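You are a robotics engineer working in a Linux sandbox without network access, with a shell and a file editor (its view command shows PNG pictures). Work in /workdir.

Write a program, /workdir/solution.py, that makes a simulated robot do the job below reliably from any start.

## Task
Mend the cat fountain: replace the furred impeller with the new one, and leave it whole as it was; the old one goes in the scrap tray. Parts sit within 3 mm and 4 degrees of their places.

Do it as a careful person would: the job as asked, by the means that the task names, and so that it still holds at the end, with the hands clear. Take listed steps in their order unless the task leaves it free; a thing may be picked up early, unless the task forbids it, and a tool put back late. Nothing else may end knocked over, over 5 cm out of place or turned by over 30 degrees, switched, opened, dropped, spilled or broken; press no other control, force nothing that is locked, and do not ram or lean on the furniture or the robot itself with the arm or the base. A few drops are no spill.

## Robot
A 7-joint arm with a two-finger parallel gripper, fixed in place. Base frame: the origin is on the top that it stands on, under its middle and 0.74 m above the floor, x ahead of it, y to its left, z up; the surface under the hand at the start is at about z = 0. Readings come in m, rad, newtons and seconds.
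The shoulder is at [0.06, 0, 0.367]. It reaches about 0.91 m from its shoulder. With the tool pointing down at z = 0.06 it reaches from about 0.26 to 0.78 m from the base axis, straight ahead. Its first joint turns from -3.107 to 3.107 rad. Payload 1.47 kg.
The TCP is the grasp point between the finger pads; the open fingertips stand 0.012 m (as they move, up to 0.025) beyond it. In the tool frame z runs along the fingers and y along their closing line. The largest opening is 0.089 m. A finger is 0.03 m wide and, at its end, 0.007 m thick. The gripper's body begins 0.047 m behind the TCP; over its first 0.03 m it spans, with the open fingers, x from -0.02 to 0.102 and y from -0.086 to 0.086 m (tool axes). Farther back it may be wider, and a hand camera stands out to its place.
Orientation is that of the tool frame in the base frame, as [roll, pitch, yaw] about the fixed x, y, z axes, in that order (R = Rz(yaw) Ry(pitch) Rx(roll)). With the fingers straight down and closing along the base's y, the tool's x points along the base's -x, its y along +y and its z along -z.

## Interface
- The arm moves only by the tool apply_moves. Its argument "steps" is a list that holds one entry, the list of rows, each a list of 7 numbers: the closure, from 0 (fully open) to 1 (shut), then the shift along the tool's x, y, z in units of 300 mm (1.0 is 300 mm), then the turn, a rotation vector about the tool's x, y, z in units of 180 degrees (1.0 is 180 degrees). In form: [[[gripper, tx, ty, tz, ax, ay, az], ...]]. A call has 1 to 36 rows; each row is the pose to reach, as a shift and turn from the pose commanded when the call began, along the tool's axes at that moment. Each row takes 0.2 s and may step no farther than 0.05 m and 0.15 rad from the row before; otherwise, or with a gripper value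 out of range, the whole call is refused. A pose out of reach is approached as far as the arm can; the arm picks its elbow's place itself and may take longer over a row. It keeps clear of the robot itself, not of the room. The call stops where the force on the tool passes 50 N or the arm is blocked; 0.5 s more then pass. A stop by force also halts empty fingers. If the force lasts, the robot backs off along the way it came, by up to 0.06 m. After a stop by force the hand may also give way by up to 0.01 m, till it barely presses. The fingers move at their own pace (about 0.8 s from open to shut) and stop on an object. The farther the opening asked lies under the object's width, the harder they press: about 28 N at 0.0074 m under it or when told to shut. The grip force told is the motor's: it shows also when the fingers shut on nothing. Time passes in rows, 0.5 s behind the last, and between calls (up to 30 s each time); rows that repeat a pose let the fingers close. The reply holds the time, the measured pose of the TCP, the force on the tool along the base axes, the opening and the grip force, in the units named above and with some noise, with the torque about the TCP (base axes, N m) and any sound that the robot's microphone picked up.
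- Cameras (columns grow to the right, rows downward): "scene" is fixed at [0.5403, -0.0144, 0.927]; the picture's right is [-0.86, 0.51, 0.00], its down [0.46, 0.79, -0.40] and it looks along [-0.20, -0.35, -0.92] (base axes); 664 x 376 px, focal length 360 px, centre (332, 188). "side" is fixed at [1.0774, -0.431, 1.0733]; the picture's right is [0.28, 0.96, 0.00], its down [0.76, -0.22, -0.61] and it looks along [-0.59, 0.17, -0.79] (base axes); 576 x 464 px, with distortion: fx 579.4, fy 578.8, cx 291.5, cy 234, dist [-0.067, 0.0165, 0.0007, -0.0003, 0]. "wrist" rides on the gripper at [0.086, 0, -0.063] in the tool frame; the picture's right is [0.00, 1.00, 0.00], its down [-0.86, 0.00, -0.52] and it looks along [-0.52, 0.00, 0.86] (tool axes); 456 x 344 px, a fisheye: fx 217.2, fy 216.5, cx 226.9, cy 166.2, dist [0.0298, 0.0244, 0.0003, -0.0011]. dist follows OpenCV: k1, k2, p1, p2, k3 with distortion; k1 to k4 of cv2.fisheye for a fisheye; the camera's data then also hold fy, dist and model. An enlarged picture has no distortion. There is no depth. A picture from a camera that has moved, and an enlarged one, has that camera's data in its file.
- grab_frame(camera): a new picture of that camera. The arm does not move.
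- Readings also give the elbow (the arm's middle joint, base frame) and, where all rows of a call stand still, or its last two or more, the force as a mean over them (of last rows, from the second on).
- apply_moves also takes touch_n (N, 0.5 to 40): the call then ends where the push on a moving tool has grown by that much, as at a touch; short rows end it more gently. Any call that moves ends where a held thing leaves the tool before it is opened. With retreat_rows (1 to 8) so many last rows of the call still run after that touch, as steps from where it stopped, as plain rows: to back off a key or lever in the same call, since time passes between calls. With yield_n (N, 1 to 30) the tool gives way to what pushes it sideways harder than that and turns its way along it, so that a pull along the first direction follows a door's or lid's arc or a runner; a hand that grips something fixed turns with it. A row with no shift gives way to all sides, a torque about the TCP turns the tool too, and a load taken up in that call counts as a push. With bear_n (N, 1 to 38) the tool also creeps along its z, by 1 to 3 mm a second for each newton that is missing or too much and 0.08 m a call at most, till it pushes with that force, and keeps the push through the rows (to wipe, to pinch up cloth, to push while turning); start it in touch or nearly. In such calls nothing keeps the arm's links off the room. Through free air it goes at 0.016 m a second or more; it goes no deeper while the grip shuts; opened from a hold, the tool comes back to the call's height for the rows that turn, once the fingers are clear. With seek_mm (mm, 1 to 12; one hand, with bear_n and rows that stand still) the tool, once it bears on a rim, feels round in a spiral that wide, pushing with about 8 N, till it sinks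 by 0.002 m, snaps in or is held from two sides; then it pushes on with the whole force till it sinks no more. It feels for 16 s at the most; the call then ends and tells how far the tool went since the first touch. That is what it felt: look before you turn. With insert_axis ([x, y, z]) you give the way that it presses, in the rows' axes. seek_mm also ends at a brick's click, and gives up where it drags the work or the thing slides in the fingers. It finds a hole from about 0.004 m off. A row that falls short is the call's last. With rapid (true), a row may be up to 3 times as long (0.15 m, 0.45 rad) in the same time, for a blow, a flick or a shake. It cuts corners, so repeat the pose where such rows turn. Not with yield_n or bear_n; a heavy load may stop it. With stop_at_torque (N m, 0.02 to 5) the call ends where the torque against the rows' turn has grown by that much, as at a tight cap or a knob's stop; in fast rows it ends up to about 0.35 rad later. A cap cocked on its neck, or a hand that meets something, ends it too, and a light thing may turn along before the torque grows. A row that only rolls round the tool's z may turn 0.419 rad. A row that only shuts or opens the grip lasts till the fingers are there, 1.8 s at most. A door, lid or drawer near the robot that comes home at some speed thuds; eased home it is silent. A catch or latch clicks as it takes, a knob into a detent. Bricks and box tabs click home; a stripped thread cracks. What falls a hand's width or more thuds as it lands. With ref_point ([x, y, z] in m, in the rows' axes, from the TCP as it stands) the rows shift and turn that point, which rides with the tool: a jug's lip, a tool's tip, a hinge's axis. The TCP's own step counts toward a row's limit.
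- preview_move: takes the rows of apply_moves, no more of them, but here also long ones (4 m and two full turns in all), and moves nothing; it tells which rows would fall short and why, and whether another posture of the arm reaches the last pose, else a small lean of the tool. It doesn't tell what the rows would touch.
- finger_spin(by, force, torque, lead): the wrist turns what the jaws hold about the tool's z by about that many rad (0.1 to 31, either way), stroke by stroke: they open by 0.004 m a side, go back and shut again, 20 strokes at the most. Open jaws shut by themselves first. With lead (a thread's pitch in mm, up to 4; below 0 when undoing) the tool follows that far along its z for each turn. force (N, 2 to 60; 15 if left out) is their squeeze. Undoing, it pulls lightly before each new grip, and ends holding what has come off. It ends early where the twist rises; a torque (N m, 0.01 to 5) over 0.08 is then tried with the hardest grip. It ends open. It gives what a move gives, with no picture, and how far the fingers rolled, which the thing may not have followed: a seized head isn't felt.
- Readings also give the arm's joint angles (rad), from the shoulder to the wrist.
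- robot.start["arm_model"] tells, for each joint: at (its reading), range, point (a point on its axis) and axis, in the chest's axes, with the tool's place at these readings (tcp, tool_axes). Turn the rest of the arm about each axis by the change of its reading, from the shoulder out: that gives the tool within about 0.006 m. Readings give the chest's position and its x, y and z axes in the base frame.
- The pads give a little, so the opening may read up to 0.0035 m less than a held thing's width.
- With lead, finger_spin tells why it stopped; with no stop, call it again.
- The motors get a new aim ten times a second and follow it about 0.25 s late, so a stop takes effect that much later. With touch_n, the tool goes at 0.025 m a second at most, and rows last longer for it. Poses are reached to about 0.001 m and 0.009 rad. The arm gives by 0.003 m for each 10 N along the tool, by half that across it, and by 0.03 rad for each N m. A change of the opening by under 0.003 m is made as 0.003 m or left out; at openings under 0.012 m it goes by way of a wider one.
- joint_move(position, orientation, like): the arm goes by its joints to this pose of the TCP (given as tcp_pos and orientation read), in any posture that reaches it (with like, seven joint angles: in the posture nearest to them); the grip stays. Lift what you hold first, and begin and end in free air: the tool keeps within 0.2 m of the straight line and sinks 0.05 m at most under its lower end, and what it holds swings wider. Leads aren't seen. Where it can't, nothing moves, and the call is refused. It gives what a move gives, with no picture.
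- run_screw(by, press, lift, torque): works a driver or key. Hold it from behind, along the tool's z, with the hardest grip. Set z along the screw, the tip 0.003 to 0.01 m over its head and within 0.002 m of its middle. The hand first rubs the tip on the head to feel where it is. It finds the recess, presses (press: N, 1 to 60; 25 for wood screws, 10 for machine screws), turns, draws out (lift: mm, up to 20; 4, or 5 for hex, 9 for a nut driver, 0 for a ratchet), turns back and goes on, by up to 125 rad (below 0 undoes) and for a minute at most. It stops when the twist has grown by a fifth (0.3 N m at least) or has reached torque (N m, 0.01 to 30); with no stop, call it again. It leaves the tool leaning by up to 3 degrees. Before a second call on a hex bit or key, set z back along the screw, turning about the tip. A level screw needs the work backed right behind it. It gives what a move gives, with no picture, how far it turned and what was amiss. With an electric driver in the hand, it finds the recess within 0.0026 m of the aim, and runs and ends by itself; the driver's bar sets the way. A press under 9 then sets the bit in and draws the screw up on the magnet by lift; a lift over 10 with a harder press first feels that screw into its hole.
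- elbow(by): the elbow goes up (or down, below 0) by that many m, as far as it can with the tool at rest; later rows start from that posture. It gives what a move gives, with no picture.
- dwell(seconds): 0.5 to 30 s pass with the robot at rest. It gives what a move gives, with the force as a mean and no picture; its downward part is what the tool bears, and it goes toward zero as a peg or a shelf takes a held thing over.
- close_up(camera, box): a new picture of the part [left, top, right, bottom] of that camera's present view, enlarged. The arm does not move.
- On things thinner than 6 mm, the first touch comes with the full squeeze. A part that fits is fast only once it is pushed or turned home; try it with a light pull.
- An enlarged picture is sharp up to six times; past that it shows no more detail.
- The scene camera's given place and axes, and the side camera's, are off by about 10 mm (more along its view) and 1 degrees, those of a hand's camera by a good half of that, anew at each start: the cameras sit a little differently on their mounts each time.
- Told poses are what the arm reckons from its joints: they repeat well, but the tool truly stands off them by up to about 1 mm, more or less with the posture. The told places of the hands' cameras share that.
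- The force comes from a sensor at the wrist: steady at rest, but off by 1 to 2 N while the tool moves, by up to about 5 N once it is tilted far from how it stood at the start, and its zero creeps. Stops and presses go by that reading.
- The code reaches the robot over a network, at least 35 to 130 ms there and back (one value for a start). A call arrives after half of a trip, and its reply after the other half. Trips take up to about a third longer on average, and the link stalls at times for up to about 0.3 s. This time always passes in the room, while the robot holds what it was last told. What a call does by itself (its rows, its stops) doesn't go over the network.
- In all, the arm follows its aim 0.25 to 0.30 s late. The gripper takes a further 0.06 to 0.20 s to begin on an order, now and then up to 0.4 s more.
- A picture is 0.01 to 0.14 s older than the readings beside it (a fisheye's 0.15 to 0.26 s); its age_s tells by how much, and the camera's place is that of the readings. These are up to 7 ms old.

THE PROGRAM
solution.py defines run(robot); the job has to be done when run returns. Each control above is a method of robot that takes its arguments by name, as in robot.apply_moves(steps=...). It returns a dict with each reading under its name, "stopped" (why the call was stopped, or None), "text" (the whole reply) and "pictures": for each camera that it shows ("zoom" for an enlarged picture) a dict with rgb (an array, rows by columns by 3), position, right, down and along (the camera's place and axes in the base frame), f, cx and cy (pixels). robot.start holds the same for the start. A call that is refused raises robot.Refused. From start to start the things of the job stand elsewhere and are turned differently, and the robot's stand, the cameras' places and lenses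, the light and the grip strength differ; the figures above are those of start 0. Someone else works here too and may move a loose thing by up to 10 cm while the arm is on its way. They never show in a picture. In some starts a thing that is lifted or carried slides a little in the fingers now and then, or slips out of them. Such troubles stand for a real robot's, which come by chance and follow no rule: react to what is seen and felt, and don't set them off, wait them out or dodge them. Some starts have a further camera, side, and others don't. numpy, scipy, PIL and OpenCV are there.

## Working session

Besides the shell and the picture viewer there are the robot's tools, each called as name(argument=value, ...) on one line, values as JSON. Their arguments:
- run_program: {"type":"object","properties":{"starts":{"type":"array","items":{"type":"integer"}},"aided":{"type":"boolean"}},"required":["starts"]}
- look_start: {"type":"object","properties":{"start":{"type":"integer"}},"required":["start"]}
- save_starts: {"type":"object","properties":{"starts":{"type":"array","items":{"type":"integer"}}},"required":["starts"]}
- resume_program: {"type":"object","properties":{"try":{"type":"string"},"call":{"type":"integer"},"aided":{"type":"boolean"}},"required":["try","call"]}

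Start 0 reads:
t: 0.0
tcp_pos: [0.1222, -0.4464, 0.3771]
orientation: [3.141, 0.0, 3.141]
ft_force: [0.0, 0.0, 0.0]
wrist_torque: [0.0, 0.0, 0.0]
grip_width: 0.0887
finger_force: 0.0
joint angles: [-1.464, -0.091, 0.031, 1.997, 0.003, 1.234, 1.705]
elbow: [0.0641, -0.025, 0.664]
chest position: [0.0001, 0.0, 0.367]
chest axes: [[1.0, 0.0004, 0.0], [-0.0004, 1.0, 0.0], [0.0, 0.0, 1.0]]
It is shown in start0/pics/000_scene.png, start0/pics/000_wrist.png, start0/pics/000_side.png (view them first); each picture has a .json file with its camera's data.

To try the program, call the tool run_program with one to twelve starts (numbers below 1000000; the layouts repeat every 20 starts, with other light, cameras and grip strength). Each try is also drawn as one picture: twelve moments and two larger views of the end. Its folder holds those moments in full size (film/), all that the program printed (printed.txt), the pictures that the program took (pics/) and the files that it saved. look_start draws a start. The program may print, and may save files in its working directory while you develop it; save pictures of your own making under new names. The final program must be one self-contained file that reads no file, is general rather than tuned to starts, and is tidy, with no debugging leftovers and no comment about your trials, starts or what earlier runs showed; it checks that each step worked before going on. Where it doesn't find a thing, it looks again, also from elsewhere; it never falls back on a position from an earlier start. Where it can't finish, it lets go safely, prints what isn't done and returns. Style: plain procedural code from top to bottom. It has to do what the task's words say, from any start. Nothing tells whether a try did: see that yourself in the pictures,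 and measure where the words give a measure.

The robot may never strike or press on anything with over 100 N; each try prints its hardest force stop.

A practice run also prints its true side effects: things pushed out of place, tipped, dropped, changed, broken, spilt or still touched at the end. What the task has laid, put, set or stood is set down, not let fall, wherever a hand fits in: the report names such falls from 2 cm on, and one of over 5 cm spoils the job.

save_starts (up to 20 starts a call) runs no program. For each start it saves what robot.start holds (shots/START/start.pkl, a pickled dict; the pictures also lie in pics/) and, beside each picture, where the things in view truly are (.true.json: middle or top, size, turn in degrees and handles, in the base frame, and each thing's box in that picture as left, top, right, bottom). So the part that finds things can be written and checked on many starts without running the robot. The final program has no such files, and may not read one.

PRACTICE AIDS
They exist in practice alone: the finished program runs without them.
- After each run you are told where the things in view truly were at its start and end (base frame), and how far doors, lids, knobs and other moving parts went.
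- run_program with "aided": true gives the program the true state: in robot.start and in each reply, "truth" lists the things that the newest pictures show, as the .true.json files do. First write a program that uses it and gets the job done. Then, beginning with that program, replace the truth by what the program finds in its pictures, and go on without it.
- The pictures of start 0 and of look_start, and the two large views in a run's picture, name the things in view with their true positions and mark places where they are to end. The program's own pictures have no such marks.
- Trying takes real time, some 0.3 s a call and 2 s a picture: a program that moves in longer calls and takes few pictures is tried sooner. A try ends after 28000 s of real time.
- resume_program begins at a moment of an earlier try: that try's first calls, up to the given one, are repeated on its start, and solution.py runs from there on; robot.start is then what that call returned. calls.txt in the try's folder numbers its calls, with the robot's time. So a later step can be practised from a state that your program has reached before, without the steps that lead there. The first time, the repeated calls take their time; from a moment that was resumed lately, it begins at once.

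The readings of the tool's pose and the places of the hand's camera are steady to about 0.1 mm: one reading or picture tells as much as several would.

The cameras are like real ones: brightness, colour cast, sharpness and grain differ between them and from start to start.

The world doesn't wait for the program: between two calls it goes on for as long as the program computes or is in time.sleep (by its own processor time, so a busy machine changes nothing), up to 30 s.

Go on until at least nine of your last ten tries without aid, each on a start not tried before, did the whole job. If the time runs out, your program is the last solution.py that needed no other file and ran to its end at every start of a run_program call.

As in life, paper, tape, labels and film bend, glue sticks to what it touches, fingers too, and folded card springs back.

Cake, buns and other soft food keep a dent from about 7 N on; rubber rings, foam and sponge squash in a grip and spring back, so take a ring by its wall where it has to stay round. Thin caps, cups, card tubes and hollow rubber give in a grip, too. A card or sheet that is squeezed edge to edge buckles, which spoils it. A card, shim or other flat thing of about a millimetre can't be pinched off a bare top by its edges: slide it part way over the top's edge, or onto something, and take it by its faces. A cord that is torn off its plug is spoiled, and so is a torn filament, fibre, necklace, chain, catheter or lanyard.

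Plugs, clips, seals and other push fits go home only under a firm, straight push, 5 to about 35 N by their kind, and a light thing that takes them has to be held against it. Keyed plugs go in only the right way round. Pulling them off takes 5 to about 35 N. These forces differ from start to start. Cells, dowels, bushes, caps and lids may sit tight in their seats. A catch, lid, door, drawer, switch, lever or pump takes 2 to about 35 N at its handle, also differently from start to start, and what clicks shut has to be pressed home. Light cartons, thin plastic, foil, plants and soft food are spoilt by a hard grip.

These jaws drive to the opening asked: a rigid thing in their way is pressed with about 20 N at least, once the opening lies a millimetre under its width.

```bash
cd /workdir; ls -laR . | head -50; cat start0/pics/*.json; nproc; python3 -c "import cv2, scipy, numpy; print(cv2.__version__, scipy.__version__, numpy.__version__)"
```

```text
.:
total 16
drwxr-xr-x  4 agent agent 4096 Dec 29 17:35 .
drwxr-xr-x 22 root  root  4096 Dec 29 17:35 ..
drwxr-xr-x  2 agent agent 4096 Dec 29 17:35 pics
drwxr-xr-x  3 agent agent 4096 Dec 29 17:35 start0

./pics:
total 8
drwxr-xr-x 2 agent agent 4096 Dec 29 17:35 .
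drwxr-xr-x 4 agent agent 4096 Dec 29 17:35 ..

./start0:
total 12
drwxr-xr-x 3 agent agent 4096 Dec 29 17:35 .
drwxr-xr-x 4 agent agent 4096 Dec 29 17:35 ..
drwxr-xr-x 2 agent agent 4096 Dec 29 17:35 pics

./start0/pics:
total 1024
drwxr-xr-x 2 agent agent   4096 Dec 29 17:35 .
drwxr-xr-x 3 agent agent   4096 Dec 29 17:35 ..
-rw-r--r-- 1 agent agent    196 Jan  1  1970 000_scene.json
-rw-r--r-- 1 agent agent 372112 Jan  1  1970 000_scene.png
-rw-r--r-- 1 agent agent    274 Jan  1  1970 000_side.json
-rw-r--r-- 1 agent agent 393633 Jan  1  1970 000_side.png
-rw-r--r-- 1 agent agent    270 Jan  1  1970 000_wrist.json
-rw-r--r-- 1 agent agent 254623 Jan  1  1970 000_wrist.png
{"position": [0.5403, -0.0144, 0.927], "right": [-0.8618, 0.5072, 0.0], "down": [0.4644, 0.789, -0.4023], "along": [-0.2041, -0.3467, -0.9155], "f": 360.2, "cx": 332.0, "cy": 188.0, "age_s": 0.11}{"position": [1.0774, -0.431, 1.0733], "right": [0.2786, 0.9604, 0.0], "down": [0.7577, -0.2198, -0.6144], "along": [-0.5901, 0.1712, -0.789], "f": 579.4, "cx": 291.5, "cy": 234.0, "fy": 578.8, "dist": [-0.067, 0.0165, 0.0007, -0.0003, 0], "model": "radial", "age_s": 0.098}{"position": [0.0362, -0.4476, 0.4391], "right": [0.0006, 1.0, 0.0], "down": [0.8551, -0.0005, 0.5184], "along": [0.5184, -0.0003, -0.8551], "f": 217.2, "cx": 226.9, "cy": 166.2, "fy": 216.5, "dist": [0.0298, 0.0244, 0.0003, -0.0011], "model": "fisheye", "age_s": 0.215}2
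4.12.0 1.16.1 2.3.5
```

View /workdir/start0/pics/000_scene.png

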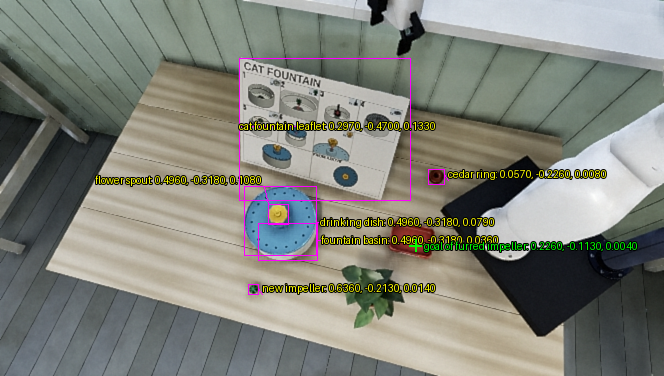

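View /workdir/start0/pics/000_wrist.png

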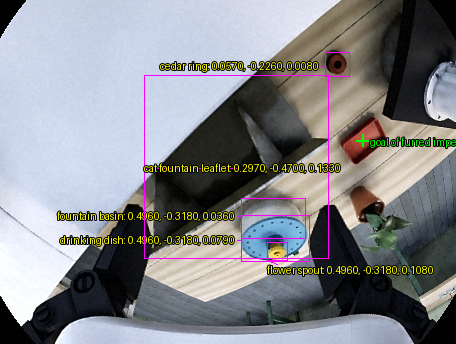

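View /workdir/start0/pics/000_side.png

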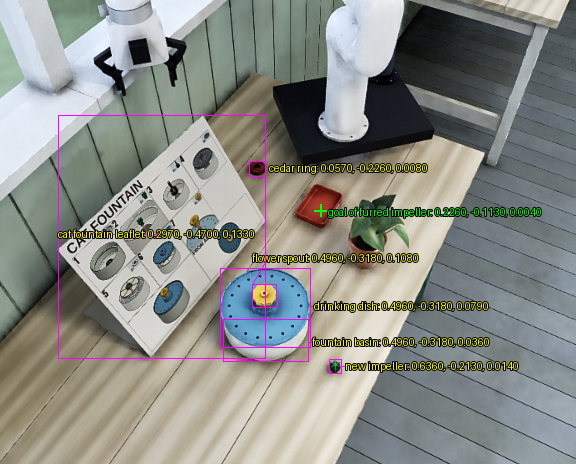

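```bash
cd /workdir; cat > solution.py <<'E'
import numpy as np, pickle
def run(robot):
    s=robot.start
    print({k:v for k,v in s.items() if k not in('pictures',)})
    r=robot.close_up(camera='scene',box=[235,50,415,205])
    print(r['text']); print({k:(v if k!='rgb' else v.shape) for k,v in r['pictures']['zoom'].items()})
    robot.close_up(camera='scene',box=[240,70,330,140])
    robot.close_up(camera='scene',box=[320,70,410,140])
    robot.close_up(camera='scene',box=[240,120,330,190])
    robot.close_up(camera='scene',box=[310,130,400,200])
    robot.close_up(camera='scene',box=[230,180,330,270])
    robot.close_up(camera='scene',box=[225,270,285,305])
    robot.close_up(camera='side',box=[55,110,270,360])
    robot.close_up(camera='side',box=[210,260,350,380])
    robot.close_up(camera='side',box=[305,345,365,390])
E
```

```text
(no output)
```

run_program(starts=[0], aided=true)

```text
start 0: the program ran to its end; ended at 1 s after 10 calls; force stops 0; side effects: none; picture: runs/001_start0/film.png
truly, at the start (base frame, m): fountain basin middle [0.496, -0.318, 0.036], turned 74.0 degrees; new impeller middle [0.636, -0.213, 0.014], turned 44.0 degrees; drinking dish middle [0.496, -0.318, 0.079], turned 74.0 degrees; flower spout middle [0.496, -0.318, 0.108], turned 74.0 degrees; scrap tray inside top [0.226, -0.113, 0.004], turned -45.0 degrees; cat fountain leaflet middle [0.297, -0.47, 0.133], turned 132.0 degrees; cedar ring middle [0.057, -0.226, 0.008], turned -136.0 degrees
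truly, at the end (base frame, m): fountain basin middle [0.496, -0.318, 0.036], turned 74.0 degrees; new impeller middle [0.636, -0.213, 0.014], turned 44.0 degrees; drinking dish middle [0.496, -0.318, 0.079], turned 74.0 degrees; flower spout middle [0.496, -0.318, 0.108], turned 74.0 degrees; scrap tray inside top [0.226, -0.113, 0.004], turned -45.0 degrees; cat fountain leaflet middle [0.297, -0.47, 0.133], turned 132.0 degrees; cedar ring middle [0.057, -0.226, 0.008], turned -136.0 degrees
, 1.0, 0.0], [0.0, 0.0, 1.0]]', 't': 0.0, 'tcp_pos': [0.1222, -0.4464, 0.3771], 'orientation': [3.141, 0.0, 3.141], 'ft_force': [0.0, 0.0, 0.0], 'wrist_torque': [0.0, 0.0, 0.0], 'grip_width': 0.0887, 'finger_force': 0.0, 'joint angles': [-1.464, -0.091, 0.031, 1.997, 0.003, 1.234, 1.705], 'elbow': [0.0641, -0.025, 0.664], 'chest position': [0.0001, 0.0, 0.367], 'chest axes': [[1.0, 0.0004, 0.0], [-0.0004, 1.0, 0.0], [0.0, 0.0, 1.0]], 'truth': [{'name': 'fountain basin', 'centre': [0.496, -0.318, 0.036], 'size': [0.176, 0.176, 0.072], 'yaw': 74.0, 'tilt': 0, 'foot_top_z': [0.0, 0.072]}, {'name': 'new impeller', 'centre': [0.636, -0.213, 0.014], 'size': [0.022, 0.022, 0.027], 'yaw': 44.0, 'tilt': 0, 'foot_top_z': [0.0, 0.027]}, {'name': 'drinking dish', 'centre': [0.496, -0.318, 0.079], 'size': [0.18, 0.18, 0.026], 'yaw': 74.0, 'tilt': 0, 'foot_top_z': [0.066, 0.092]}, {'name': 'flower spout', 'centre': [0.496, -0.318, 0.108], 'size': [0.047, 0.047, 0.031], 'yaw': 74.0, 'tilt': 0, 'foot_top_z': [0.092, 0.123]}, {'name': 'scrap tray inside', 'top': [0.226, -0.113, 0.004], 'size': [0.1, 0.07], 'yaw': -45.0}, {'name': 'cat fountain leaflet', 'centre': [0.297, -0.47, 0.133], 'size': [0.42, 0.193, 0.265], 'yaw': 132.0, 'tilt': 0, 'foot_top_z': [0.0, 0.265]}, {'name': 'cedar ring', 'centre':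 [0.057, -0.226, 0.008], 'size': [0.042, 0.042, 0.015], 'yaw': -136.0, 'tilt': 0, 'foot_top_z': [0.0, 0.015]}], 'arm_model': {'at': [-1.46468, -0.09058, 0.03054, 1.99735, 0.00297, 1.23447, 1.70588], 'range': [[-3.05433, 3.05433], [-2.02458, 2.05949], [-3.05433, 3.05433], [-0.05236, 3.15905], [-3.05433, 3.05433], [-1.65806, 3.10669], [-3.05433, 3.05433]], 'point': [[0.06, 0.0, 0.0], [0.06, 0.0, 0.0], [0.0572, 0.0264, 0.2918], [0.0643, -0.0254, 0.2966], [0.1117, -0.3711, 0.2568], [0.1117, -0.3711, 0.2568], [0.122, -0.4464, 0.1598]], 'axis': [[0.0, 0.0, 1.0], [0.9944, 0.1059, 0.0], [-0.0096, 0.0899, 0.9959], [0.9907, 0.1361, -0.0028], [0.1276, -0.9354, -0.3298], [0.9908, 0.1351, 0.0], [0.0, -0.0002, -1.0]], 'slides': [False, False, False, False, False, False, False], 'tcp': [0.122, -0.4465, 0.01], 'tool_axes': [[-1.0, -0.0004, 0.0], [-0.0004, 1.0, -0.0002], [0.0, -0.0002, -1.0]]}}
2.43 times; it has an f, cx and cy of its own
{'position': array([ 0.5403, -0.0144,  0.927 ]), 'right': array([-0.8618,  0.5072,  0.    ]), 'down': array([ 0.4644,  0.789 , -0.4023]), 'along': array([-0.2041, -0.3467, -0.9155]), 'f': 873.8, 'cx': 349.0, 'cy': 334.8, 'age_s': 0.113, 'rgb': (376, 664, 3)}
```

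save_starts(starts=[0,1,2,3,4,5,6,7,8,9,10,11,12,13,14,15,16,17,18,19])

```text
shots/0: start.pkl, pics/000_scene.true.json, pics/000_wrist.true.json, pics/000_side.true.json
shots/1: start.pkl, pics/000_scene.true.json, pics/000_wrist.true.json, pics/000_side.true.json
shots/2: start.pkl, pics/000_scene.true.json, pics/000_wrist.true.json, pics/000_side.true.json
shots/3: start.pkl, pics/000_scene.true.json, pics/000_wrist.true.json, pics/000_side.true.json
shots/4: start.pkl, pics/000_scene.true.json, pics/000_wrist.true.json, pics/000_side.true.json
shots/5: start.pkl, pics/000_scene.true.json, pics/000_wrist.true.json, pics/000_side.true.json
shots/6: start.pkl, pics/000_scene.true.json, pics/000_wrist.true.json, pics/000_side.true.json
shots/7: start.pkl, pics/000_scene.true.json, pics/000_wrist.true.json, pics/000_side.true.json
shots/8: start.pkl, pics/000_scene.true.json, pics/000_wrist.true.json, pics/000_side.true.json
shots/9: start.pkl, pics/000_scene.true.json, pics/000_wrist.true.json, pics/000_side.true.json
shots/10: start.pkl, pics/000_scene.true.json, pics/000_wrist.true.json, pics/000_side.true.json
shots/11: start.pkl, pics/000_scene.true.json, pics/000_wrist.true.json, pics/000_side.true.json
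shots/12: start.pkl, pics/000_scene.true.json, pics/000_wrist.true.json, pics/000_side.true.json
shots/13: start.pkl, pics/000_scene.true.json, pics/000_wrist.true.json, pics/000_side.true.json
shots/14: start.pkl, pics/000_scene.true.json, pics/000_wrist.true.json, pics/000_side.true.json
shots/15: start.pkl, pics/000_scene.true.json, pics/000_wrist.true.json, pics/000_side.true.json
shots/16: start.pkl, pics/000_scene.true.json, pics/000_wrist.true.json, pics/000_side.true.json
shots/17: start.pkl, pics/000_scene.true.json, pics/000_wrist.true.json, pics/000_side.true.json
shots/18: start.pkl, pics/000_scene.true.json, pics/000_wrist.true.json, pics/000_side.true.json
shots/19: start.pkl, pics/000_scene.true.json, pics/000_wrist.true.json, pics/000_side.true.json
```

```bash
cd /workdir; ls -R runs/001_start0; cat runs/001_start0/calls.txt; head -c 1500 runs/001_start0/printed.txt; ls shots/*/pics | head -40
```

```text
runs/001_start0:
calls.txt
film
film.png
pics
printed.txt
solution.py

runs/001_start0/film:
00_0s.png
01_0s.png
02_0s.png
03_0s.png
04_0s.png
05_0s.png
06_1s.png
07_1s.png
08_1s.png
09_1s.png
10_1s.png
11_1s.png

runs/001_start0/pics:
000_scene.json
000_scene.png
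000_side.json
000_side.png
000_wrist.json
000_wrist.png
001_zoom.json
001_zoom.png
002_zoom.json
002_zoom.png
003_zoom.json
003_zoom.png
004_zoom.json
004_zoom.png
005_zoom.json
005_zoom.png
006_zoom.json
006_zoom.png
007_zoom.json
007_zoom.png
008_zoom.json
008_zoom.png
009_zoom.json
009_zoom.png
010_zoom.json
010_zoom.png
1 0.1 s close_up
2 0.2 s close_up
3 0.2 s close_up
4 0.3 s close_up
5 0.4 s close_up
6 0.5 s close_up
7 0.6 s close_up
8 0.7 s close_up
9 0.8 s close_up
10 0.8 s close_up
{'stopped': None, 'text': 't: 0.0\ntcp_pos: [0.1222, -0.4464, 0.3771]\norientation: [3.141, 0.0, 3.141]\nft_force: [0.0, 0.0, 0.0]\nwrist_torque: [0.0, 0.0, 0.0]\ngrip_width: 0.0887\nfinger_force: 0.0\njoint angles: [-1.464, -0.091, 0.031, 1.997, 0.003, 1.234, 1.705]\nelbow: [0.0641, -0.025, 0.664]\nchest position: [0.0001, 0.0, 0.367]\nchest axes: [[1.0, 0.0004, 0.0], [-0.0004, 1.0, 0.0], [0.0, 0.0, 1.0]]', 't': 0.0, 'tcp_pos': [0.1222, -0.4464, 0.3771], 'orientation': [3.141, 0.0, 3.141], 'ft_force': [0.0, 0.0, 0.0], 'wrist_torque': [0.0, 0.0, 0.0], 'grip_width': 0.0887, 'finger_force': 0.0, 'joint angles': [-1.464, -0.091, 0.031, 1.997, 0.003, 1.234, 1.705], 'elbow': [0.0641, -0.025, 0.664], 'chest position': [0.0001, 0.0, 0.367], 'chest axes': [[1.0, 0.0004, 0.0], [-0.0004, 1.0, 0.0], [0.0, 0.0, 1.0]], 'truth': [{'name': 'fountain basin', 'centre': [0.496, -0.318, 0.036], 'size': [0.176, 0.176, 0.072], 'yaw': 74.0, 'tilt': 0, 'foot_top_z': [0.0, 0.072]}, {'name': 'new impeller', 'centre': [0.636, -0.213, 0.014], 'size': [0.022, 0.022, 0.027], 'yaw': 44.0, 'tilt': 0, 'foot_top_z': [0.0, 0.027]}, {'name': 'drinking dish', 'centre': [0.496, -0.318, 0.079], 'size': [0.18, 0.18, 0.026], 'yaw': 74.0, 'tilt': 0, 'foot_top_z': [0.066, 0.092]}, {'name': 'flower spout', 'centre': [0.496, -0.318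, 0.108], 'size': [0.047, 0.047, 0.031], 'yaw': 74.0, 'tilt': 0, 'foot_top_z': [0.092, 0.123]}, {'name': 'scrap tray inside', 'top': [0.226, -0.113, 0.004], 'size': [0.1, 0.07], 'yaw': -45.0}shots/0/pics:
000_scene.json
000_scene.png
000_scene.true.json
000_side.json
000_side.png
000_side.true.json
000_wrist.json
000_wrist.png
000_wrist.true.json

shots/1/pics:
000_scene.json
000_scene.png
000_scene.true.json
000_side.json
000_side.png
000_side.true.json
000_wrist.json
000_wrist.png
000_wrist.true.json

shots/10/pics:
000_scene.json
000_scene.png
000_scene.true.json
000_side.json
000_side.png
000_side.true.json
000_wrist.json
000_wrist.png
000_wrist.true.json

shots/11/pics:
000_scene.json
000_scene.png
000_scene.true.json
000_side.json
000_side.png
000_side.true.json
```

View /workdir/runs/001_start0/pics/001_zoom.png

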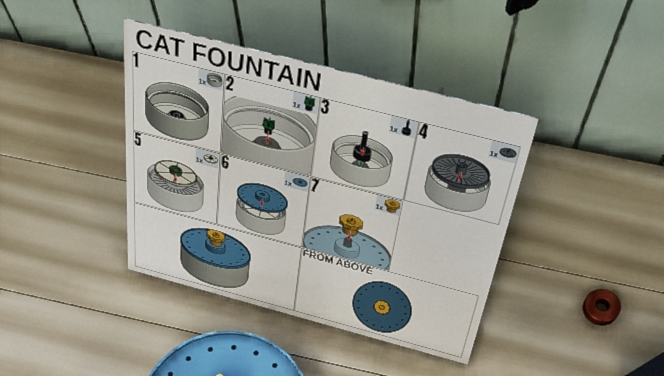

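```bash
cd /workdir; python3 -c "
import cv2,numpy as np
p='runs/001_start0/pics/%03d_zoom.png'
a=[cv2.imread(p%i) for i in (2,3,4,5)]
cv2.imwrite('v1.png',np.vstack([np.hstack(a[:2]),np.hstack(a[2:])]))
a=[cv2.imread(p%i) for i in (6,7)]
b=[cv2.imread(p%i) for i in (9,10)]
b=np.hstack(b); b=np.pad(b,((0,0),(0,1328-b.shape[1]),(0,0)))
cv2.imwrite('v2.png',np.vstack([np.hstack(a),b]))
"
```

```text
(no output)
```

View /workdir/v1.png

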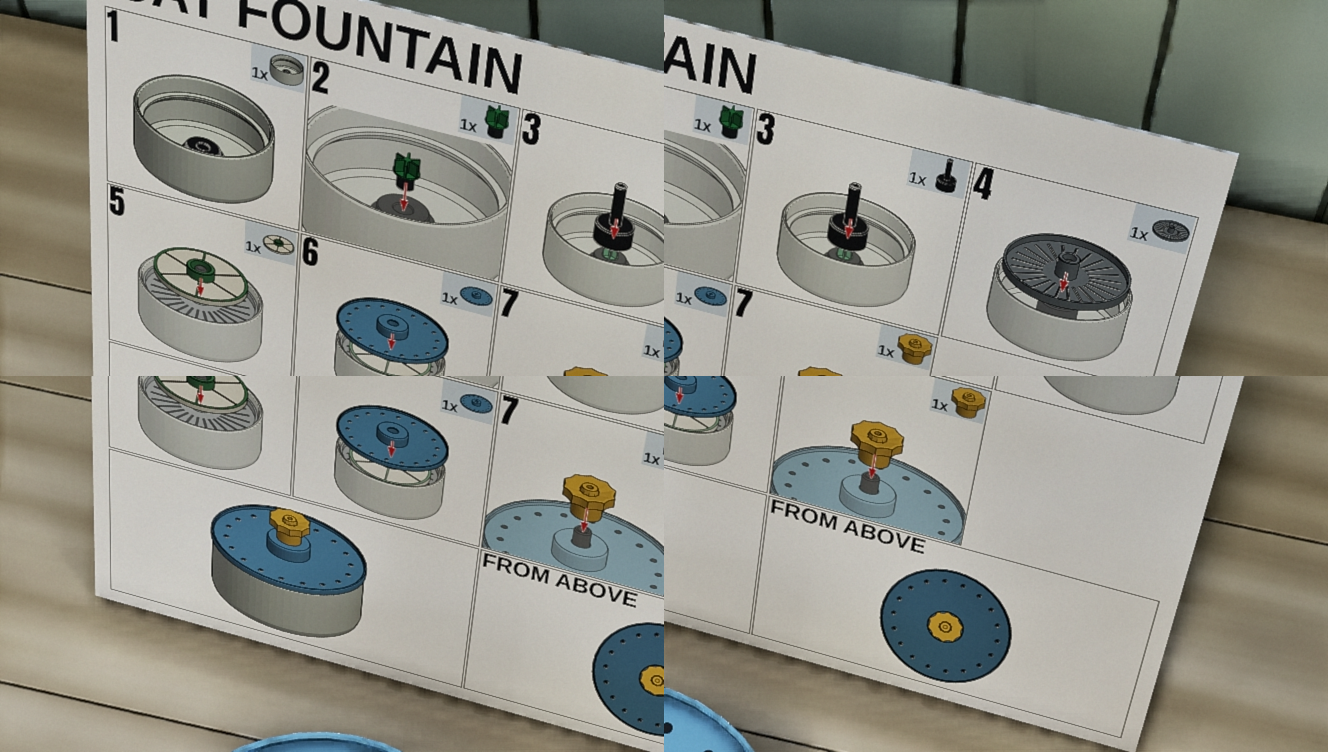

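View /workdir/v2.png

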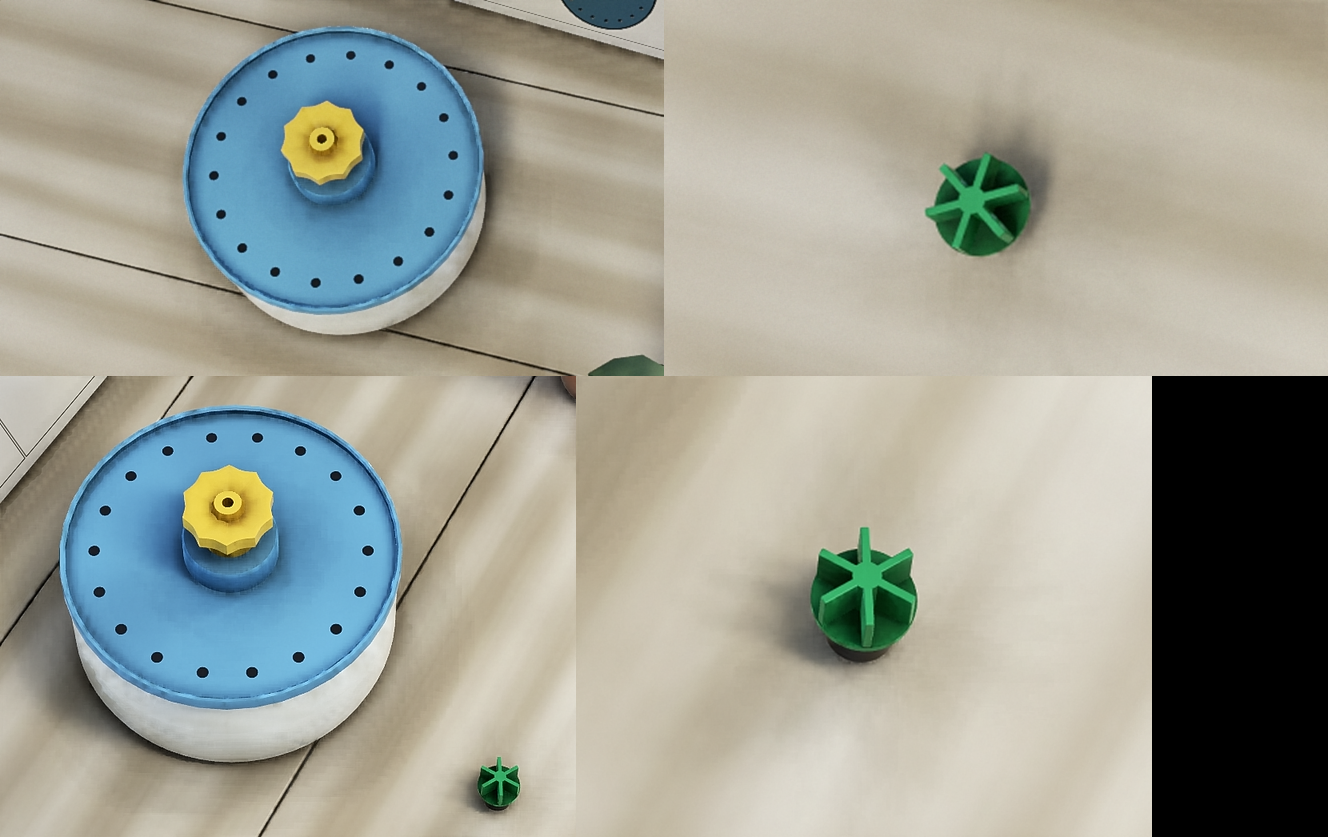

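```bash
cd /workdir; python3 -c "
import cv2,numpy as np,json,os
for g in range(0,20,10):
    ims=[]
    for i in range(g,g+10):
        a=cv2.imread(f'shots/{i}/pics/000_scene.png'); print(i,a.shape,os.path.exists(f'shots/{i}/pics/000_side.png'), open(f'shots/{i}/pics/000_scene.json').read())
        a=cv2.resize(a,(664,376)); cv2.putText(a,str(i),(5,25),0,1,(0,0,255),2); ims.append(a)
    ims+= [ims[0]*0]*2
    cv2.imwrite(f'v{g//10+1}.png',np.vstack([np.hstack(ims[k:k+3]) for k in range(0,12,3)]))
for i in range(20):
    T={}
    for c in ('scene','side','wrist'):
        f=f'shots/{i}/pics/000_{c}.true.json'
        if os.path.exists(f):
            j=json.load(open(f))
            for t in (j if isinstance(j,list) else j['things']): T[t['name']]=t
    print(i)
    for n,t in T.items(): print('   ',n,t.get('centre',t.get('top')),t['size'],t['yaw'])
" > info.txt; head -c 9000 info.txt; cat shots/0/pics/000_scene.true.json | head -c 600
```

```text
0 (376, 664, 3) True {"position": [0.5403, -0.0144, 0.927], "right": [-0.8618, 0.5072, 0.0], "down": [0.4644, 0.789, -0.4023], "along": [-0.2041, -0.3467, -0.9155], "f": 360.2, "cx": 332.0, "cy": 188.0, "age_s": 0.11}
1 (376, 664, 3) True {"position": [0.6292, -0.2104, 0.9536], "right": [-0.3398, 0.9405, 0.0], "down": [0.8971, 0.3241, -0.3003], "along": [-0.2824, -0.102, -0.9539], "f": 429.6, "cx": 332.0, "cy": 188.0, "age_s": 0.016}
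2 (376, 664, 3) True {"position": [0.4136, -0.5479, 0.9613], "right": [0.44, 0.898, 0.0], "down": [0.8494, -0.4161, -0.3247], "along": [-0.2915, 0.1428, -0.9458], "f": 516.5, "cx": 332.0, "cy": 188.0, "age_s": 0.025}
3 (376, 664, 3) True {"position": [0.4368, 0.038, 0.9627], "right": [-0.9978, 0.0667, 0.0], "down": [0.0634, 0.9492, -0.3082], "along": [-0.0206, -0.3075, -0.9513], "f": 491.5, "cx": 332.0, "cy": 188.0, "age_s": 0.117}
4 (376, 664, 3) True {"position": [0.3611, -0.1132, 0.939], "right": [0.7794, -0.6265, 0.0], "down": [-0.6018, -0.7486, -0.2782], "along": [0.1743, 0.2168, -0.9605], "f": 453.3, "cx": 332.0, "cy": 188.0, "age_s": 0.032}
5 (376, 664, 3) True {"position": [0.3557, -0.5809, 0.9577], "right": [0.6931, 0.7208, 0.0], "down": [0.6909, -0.6643, -0.2852], "along": [-0.2056, 0.1977, -0.9585], "f": 419.3, "cx": 332.0, "cy": 188.0, "age_s": 0.083}
6 (376, 664, 3) True {"position": [0.523, -0.0762, 0.9436], "right": [-0.667, 0.745, 0.0], "down": [0.7139, 0.6392, -0.2859], "along": [-0.213, -0.1907, -0.9583], "f": 436.9, "cx": 332.0, "cy": 188.0, "age_s": 0.093}
7 (376, 664, 3) True {"position": [0.2716, 0.6216, 0.9854], "right": [-0.999, 0.0438, 0.0], "down": [0.0421, 0.9603, -0.2757], "along": [-0.0121, -0.2755, -0.9612], "f": 372.2, "cx": 332.0, "cy": 188.0, "age_s": 0.027}
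8 (376, 664, 3) True {"position": [0.358, -0.5769, 0.9349], "right": [0.5378, 0.843, 0.0], "down": [0.796, -0.5079, -0.3292], "along": [-0.2776, 0.1771, -0.9442], "f": 386.6, "cx": 332.0, "cy": 188.0, "age_s": 0.109}
9 (376, 664, 3) True {"position": [0.3813, -0.3284, 0.951], "right": [-0.7285, 0.685, 0.0], "down": [0.6716, 0.7143, -0.1969], "along": [-0.1349, -0.1434, -0.9804], "f": 516.5, "cx": 332.0, "cy": 188.0, "age_s": 0.082}
10 (376, 664, 3) True {"position": [0.783, -0.1046, 0.9154], "right": [-0.3972, 0.9177, 0.0], "down": [0.8507, 0.3682, -0.3751], "along": [-0.3443, -0.149, -0.927], "f": 379.9, "cx": 332.0, "cy": 188.0, "age_s": 0.024}
11 (376, 664, 3) True {"position": [0.5385, -0.0608, 0.9457], "right": [-0.6983, 0.7158, 0.0], "down": [0.6828, 0.6662, -0.3], "along": [-0.2148, -0.2095, -0.9539], "f": 516.5, "cx": 332.0, "cy": 188.0, "age_s": 0.076}
12 (376, 664, 3) True {"position": [0.4642, -0.4637, 0.9324], "right": [0.0929, 0.9957, 0.0], "down": [0.968, -0.0903, -0.2343], "along": [-0.2333, 0.0218, -0.9722], "f": 485.1, "cx": 332.0, "cy": 188.0, "age_s": 0.094}
13 (376, 664, 3) True {"position": [0.9027, -0.26, 1.301], "right": [0.1128, 0.9936, 0.0], "down": [0.9337, -0.106, -0.3419], "along": [-0.3397, 0.0386, -0.9397], "f": 516.5, "cx": 332.0, "cy": 188.0, "age_s": 0.074}
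14 (376, 664, 3) True {"position": [0.5989, 0.3453, 0.9723], "right": [0.4291, 0.9033, 0.0], "down": [0.8517, -0.4046, -0.333], "along": [-0.3008, 0.1429, -0.9429], "f": 454.9, "cx": 332.0, "cy": 188.0, "age_s": 0.018}
15 (376, 664, 3) True {"position": [0.322, -0.3839, 1.0005], "right": [0.8394, -0.5435, 0.0], "down": [-0.5278, -0.8151, -0.239], "along": [0.1299, 0.2006, -0.971], "f": 428.6, "cx": 332.0, "cy": 188.0, "age_s": 0.092}
16 (376, 664, 3) True {"position": [0.4534, -0.2769, 1.0348], "right": [-0.694, 0.72, 0.0], "down": [0.7, 0.6747, -0.2339], "along": [-0.1684, -0.1623, -0.9723], "f": 391.9, "cx": 332.0, "cy": 188.0, "age_s": 0.039}
17 (376, 664, 3) True {"position": [0.4073, -0.7666, 0.9458], "right": [0.7268, 0.6868, 0.0], "down": [0.6317, -0.6685, -0.3925], "along": [-0.2696, 0.2853, -0.9198], "f": 488.2, "cx": 332.0, "cy": 188.0, "age_s": 0.06}
18 (376, 664, 3) True {"position": [0.5479, -0.0787, 0.9949], "right": [-0.7261, 0.6876, 0.0], "down": [0.6683, 0.7057, -0.2354], "along": [-0.1619, -0.1709, -0.9719], "f": 515.9, "cx": 332.0, "cy": 188.0, "age_s": 0.046}
19 (376, 664, 3) True {"position": [0.5667, 0.1136, 1.0058], "right": [-0.958, 0.2866, 0.0], "down": [0.2861, 0.9563, -0.0604], "along": [-0.0173, -0.0578, -0.9982], "f": 448.7, "cx": 332.0, "cy": 188.0, "age_s": 0.086}
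0
    fountain basin [0.496, -0.318, 0.036] [0.176, 0.176, 0.072] 74.0
    new impeller [0.636, -0.213, 0.014] [0.022, 0.022, 0.027] 44.0
    drinking dish [0.496, -0.318, 0.079] [0.18, 0.18, 0.026] 74.0
    flower spout [0.496, -0.318, 0.108] [0.047, 0.047, 0.031] 74.0
    scrap tray inside [0.226, -0.113, 0.004] [0.1, 0.07] -45.0
    cat fountain leaflet [0.297, -0.47, 0.133] [0.42, 0.193, 0.265] 132.0
    cedar ring [0.057, -0.226, 0.008] [0.042, 0.042, 0.015] -136.0
1
    fountain basin [0.462, -0.353, 0.036] [0.176, 0.176, 0.072] 130.0
    new impeller [0.581, -0.535, 0.014] [0.022, 0.022, 0.027] 120.0
    drinking dish [0.462, -0.353, 0.079] [0.18, 0.18, 0.026] 130.0
    flower spout [0.462, -0.353, 0.108] [0.047, 0.047, 0.031] 130.0
    scrap tray inside [0.191, -0.219, 0.004] [0.1, 0.07] -45.0
    cat fountain leaflet [0.187, -0.553, 0.133] [0.42, 0.193, 0.265] 133.0
    scrap tray [0.191, -0.219, 0.011] [0.11, 0.08, 0.022] 135.0
    cedar ring [0.021, -0.332, 0.008] [0.042, 0.042, 0.015] -136.0
    jade cutting [0.375, -0.149, 0.094] [0.125, 0.128, 0.189] -27.0
2
    fountain basin [0.173, -0.491, 0.036] [0.176, 0.176, 0.072] 59.0
    new impeller [0.204, -0.655, 0.014] [0.022, 0.022, 0.027] -109.0
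    drinking dish [0.173, -0.491, 0.079] [0.18, 0.18, 0.026] 59.0
    flower spout [0.173, -0.491, 0.108] [0.047, 0.047, 0.031] 59.0
    scrap tray inside [0.08, -0.19, 0.004] [0.1, 0.07] -90.0
    cat fountain leaflet [-0.121, -0.576, 0.133] [0.42, 0.193, 0.265] 96.0
    jade cutting [0.26, -0.27, 0.094] [0.125, 0.128, 0.189] -73.0
    scrap tray [0.08, -0.19, 0.011] [0.11, 0.08, 0.022] 90.0
    cedar ring [-0.12, -0.15, 0.008] [0.042, 0.042, 0.015] 179.0
3
    fountain basin [0.485, -0.378, 0.036] [0.176, 0.176, 0.072] -173.0
    new impeller [0.58, -0.579, 0.014] [0.022, 0.022, 0.027] -168.0
    drinking dish [0.485, -0.378, 0.079] [0.18, 0.18, 0.026] -173.0
    flower spout [0.485, -0.378, 0.108] [0.047, 0.047, 0.031] -173.0
    scrap tray inside [0.191, -0.148, 0.004] [0.1, 0.07] -45.0
    cat fountain leaflet [0.206, -0.455, 0.133] [0.42, 0.193, 0.265] 137.0
    jade cutting [0.375, -0.078, 0.094] [0.125, 0.128, 0.189] -27.0
    scrap tray [0.191, -0.148, 0.011] [0.11, 0.08, 0.022] 135.0
4
    fountain basin [0.428, 0.099, 0.036] [0.176, 0.176, 0.072] 13.0
    new impeller [0.307, -0.094, 0.014] [0.022, 0.022, 0.027] -26.0
    drinking dish [0.428, 0.099, 0.079] [0.18, 0.18, 0.026] 13.0
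    flower spout [0.428, 0.099, 0.108] [0.047, 0.047, 0.031] 13.0
    scrap tray inside [0.76, 0.12, 0.004] [0.1, 0.07] -180.0
    cat fountain leaflet [0.447, 0.36, 0.133] [0.42, 0.193, 0.265] -9.0
5
    fountain basin [0.175, -0.526, 0.036] [0.176, 0.176, 0.072] 40.0
    new impeller [0.258, -0.734, 0.014] [0.022, 0.022, 0.027] 120.0
    drinking dish [0.175, -0.526, 0.079] [0.18, 0.18, 0.026] 40.0
    flower spout [0.175, -0.526, 0.108] [0.047, 0.047, 0.031] 40.0
    scrap tray inside [0.08, -0.19, 0.004] [0.1, 0.07] -90.0
    cat fountain leaflet [-0.185, -0.498, 0.133] [0.42, 0.193, 0.265] 101.0
6
    fountain basin [0.443, -0.317, 0.036] [0.176, 0.176, 0.072] 147.0
    new impeller [0.613, -0.142, 0.014] [0.022, 0.022, 0.027] 110.0
    drinking dish [0.443, -0.317, 0.079] [0.18, 0.18, 0.026] 147.0
    flower spout [0.443, -0.317, 0.108] [0.047, 0.047, 0.031] 147.0
    scrap tray inside [0.191, -0.078, 0.004] [0.1, 0.07] -45.0
    cat fountain leaflet [0.267, -0.481, 0.133] [0.42, 0.193, 0.265] 133.0
    cedar ring [0.021, -0.191, 0.008] [0.042, 0.042, 0.015] -136.0
    scrap tray [0.191, -0.078, 0.011] [0.11, 0.08, 0.022] 135.0
7
    fountain basin [0.363, 0.381, 0.036] [0.176, 0.176, 0.072] -146.0
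    new impeller [0.414, 0.701, 0.014] [0.022, 0.022, 0.027] -163.0
    drinking dish [0.363, 0.381, 0.079] [0.18, 0.18, 0.026] -146.0
    flower spout [0.363, 0.381, 0.108] [0.047, 0.047, 0.031] -146.0
    scrap tray inside [0.184, 0.156, 0.004] [0.1, 0.07] 45.0
    cat fountain leaflet [0.541, 0.111, 0.133] [0.42, 0.193, 0.265] -133.0
    cedar ring [0.297, -0.014, 0.008] [0.042, 0.042, 0.015] -46.0
    scrap tray [0.184, 0.156, 0.011] [0.11, 0.08, 0.022] -135.0
8
    fountain basin [0.121, -0.569, 0.036] [0.176, 0.176, 0.072] 70.0
    new impeller [0.333, -0.626, 0.014] [0.022, 0.022, 0.027] -17.0
    drinking dish [0.121, -0.569, 0.079] [0.18, 0.18, 0.026] 70.0
    flower spout [0.121, -0.569, 0.108] [0.047, 0.047, 0.031] 70.0
    scrap tray inside [0.08, -0.19, 0.004] [0.1, 0.07] -90.0
    cat fountain leaflet [-0.141, -0.5, 0.133] [0.42, 0.193, 0.265] 80.0
    cedar ring [-0.12, -0.15, 0.008] [0.042, 0.042, 0.015] 179.0
9
    fountain basin{"time_s": 0.0, "things": [{"name": "fountain basin", "centre": [0.496, -0.318, 0.036], "size": [0.176, 0.176, 0.072], "yaw": 74.0, "tilt": 0, "foot_top_z": [0.0, 0.072], "box": [258, 223, 317, 260]}, {"name": "new impeller", "centre": [0.636, -0.213, 0.014], "size": [0.022, 0.022, 0.027], "yaw": 44.0, "tilt": 0, "foot_top_z": [0.0, 0.027], "box": [248, 284, 258, 294]}, {"name": "drinking dish", "centre": [0.496, -0.318, 0.079], "size": [0.18, 0.18, 0.026], "yaw": 74.0, "tilt": 0, "foot_top_z": [0.066, 0.092], "box": [244, 186, 316, 255]}, {"name": "flower spout", "centre": [0.496, -0.318, 0.1
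```

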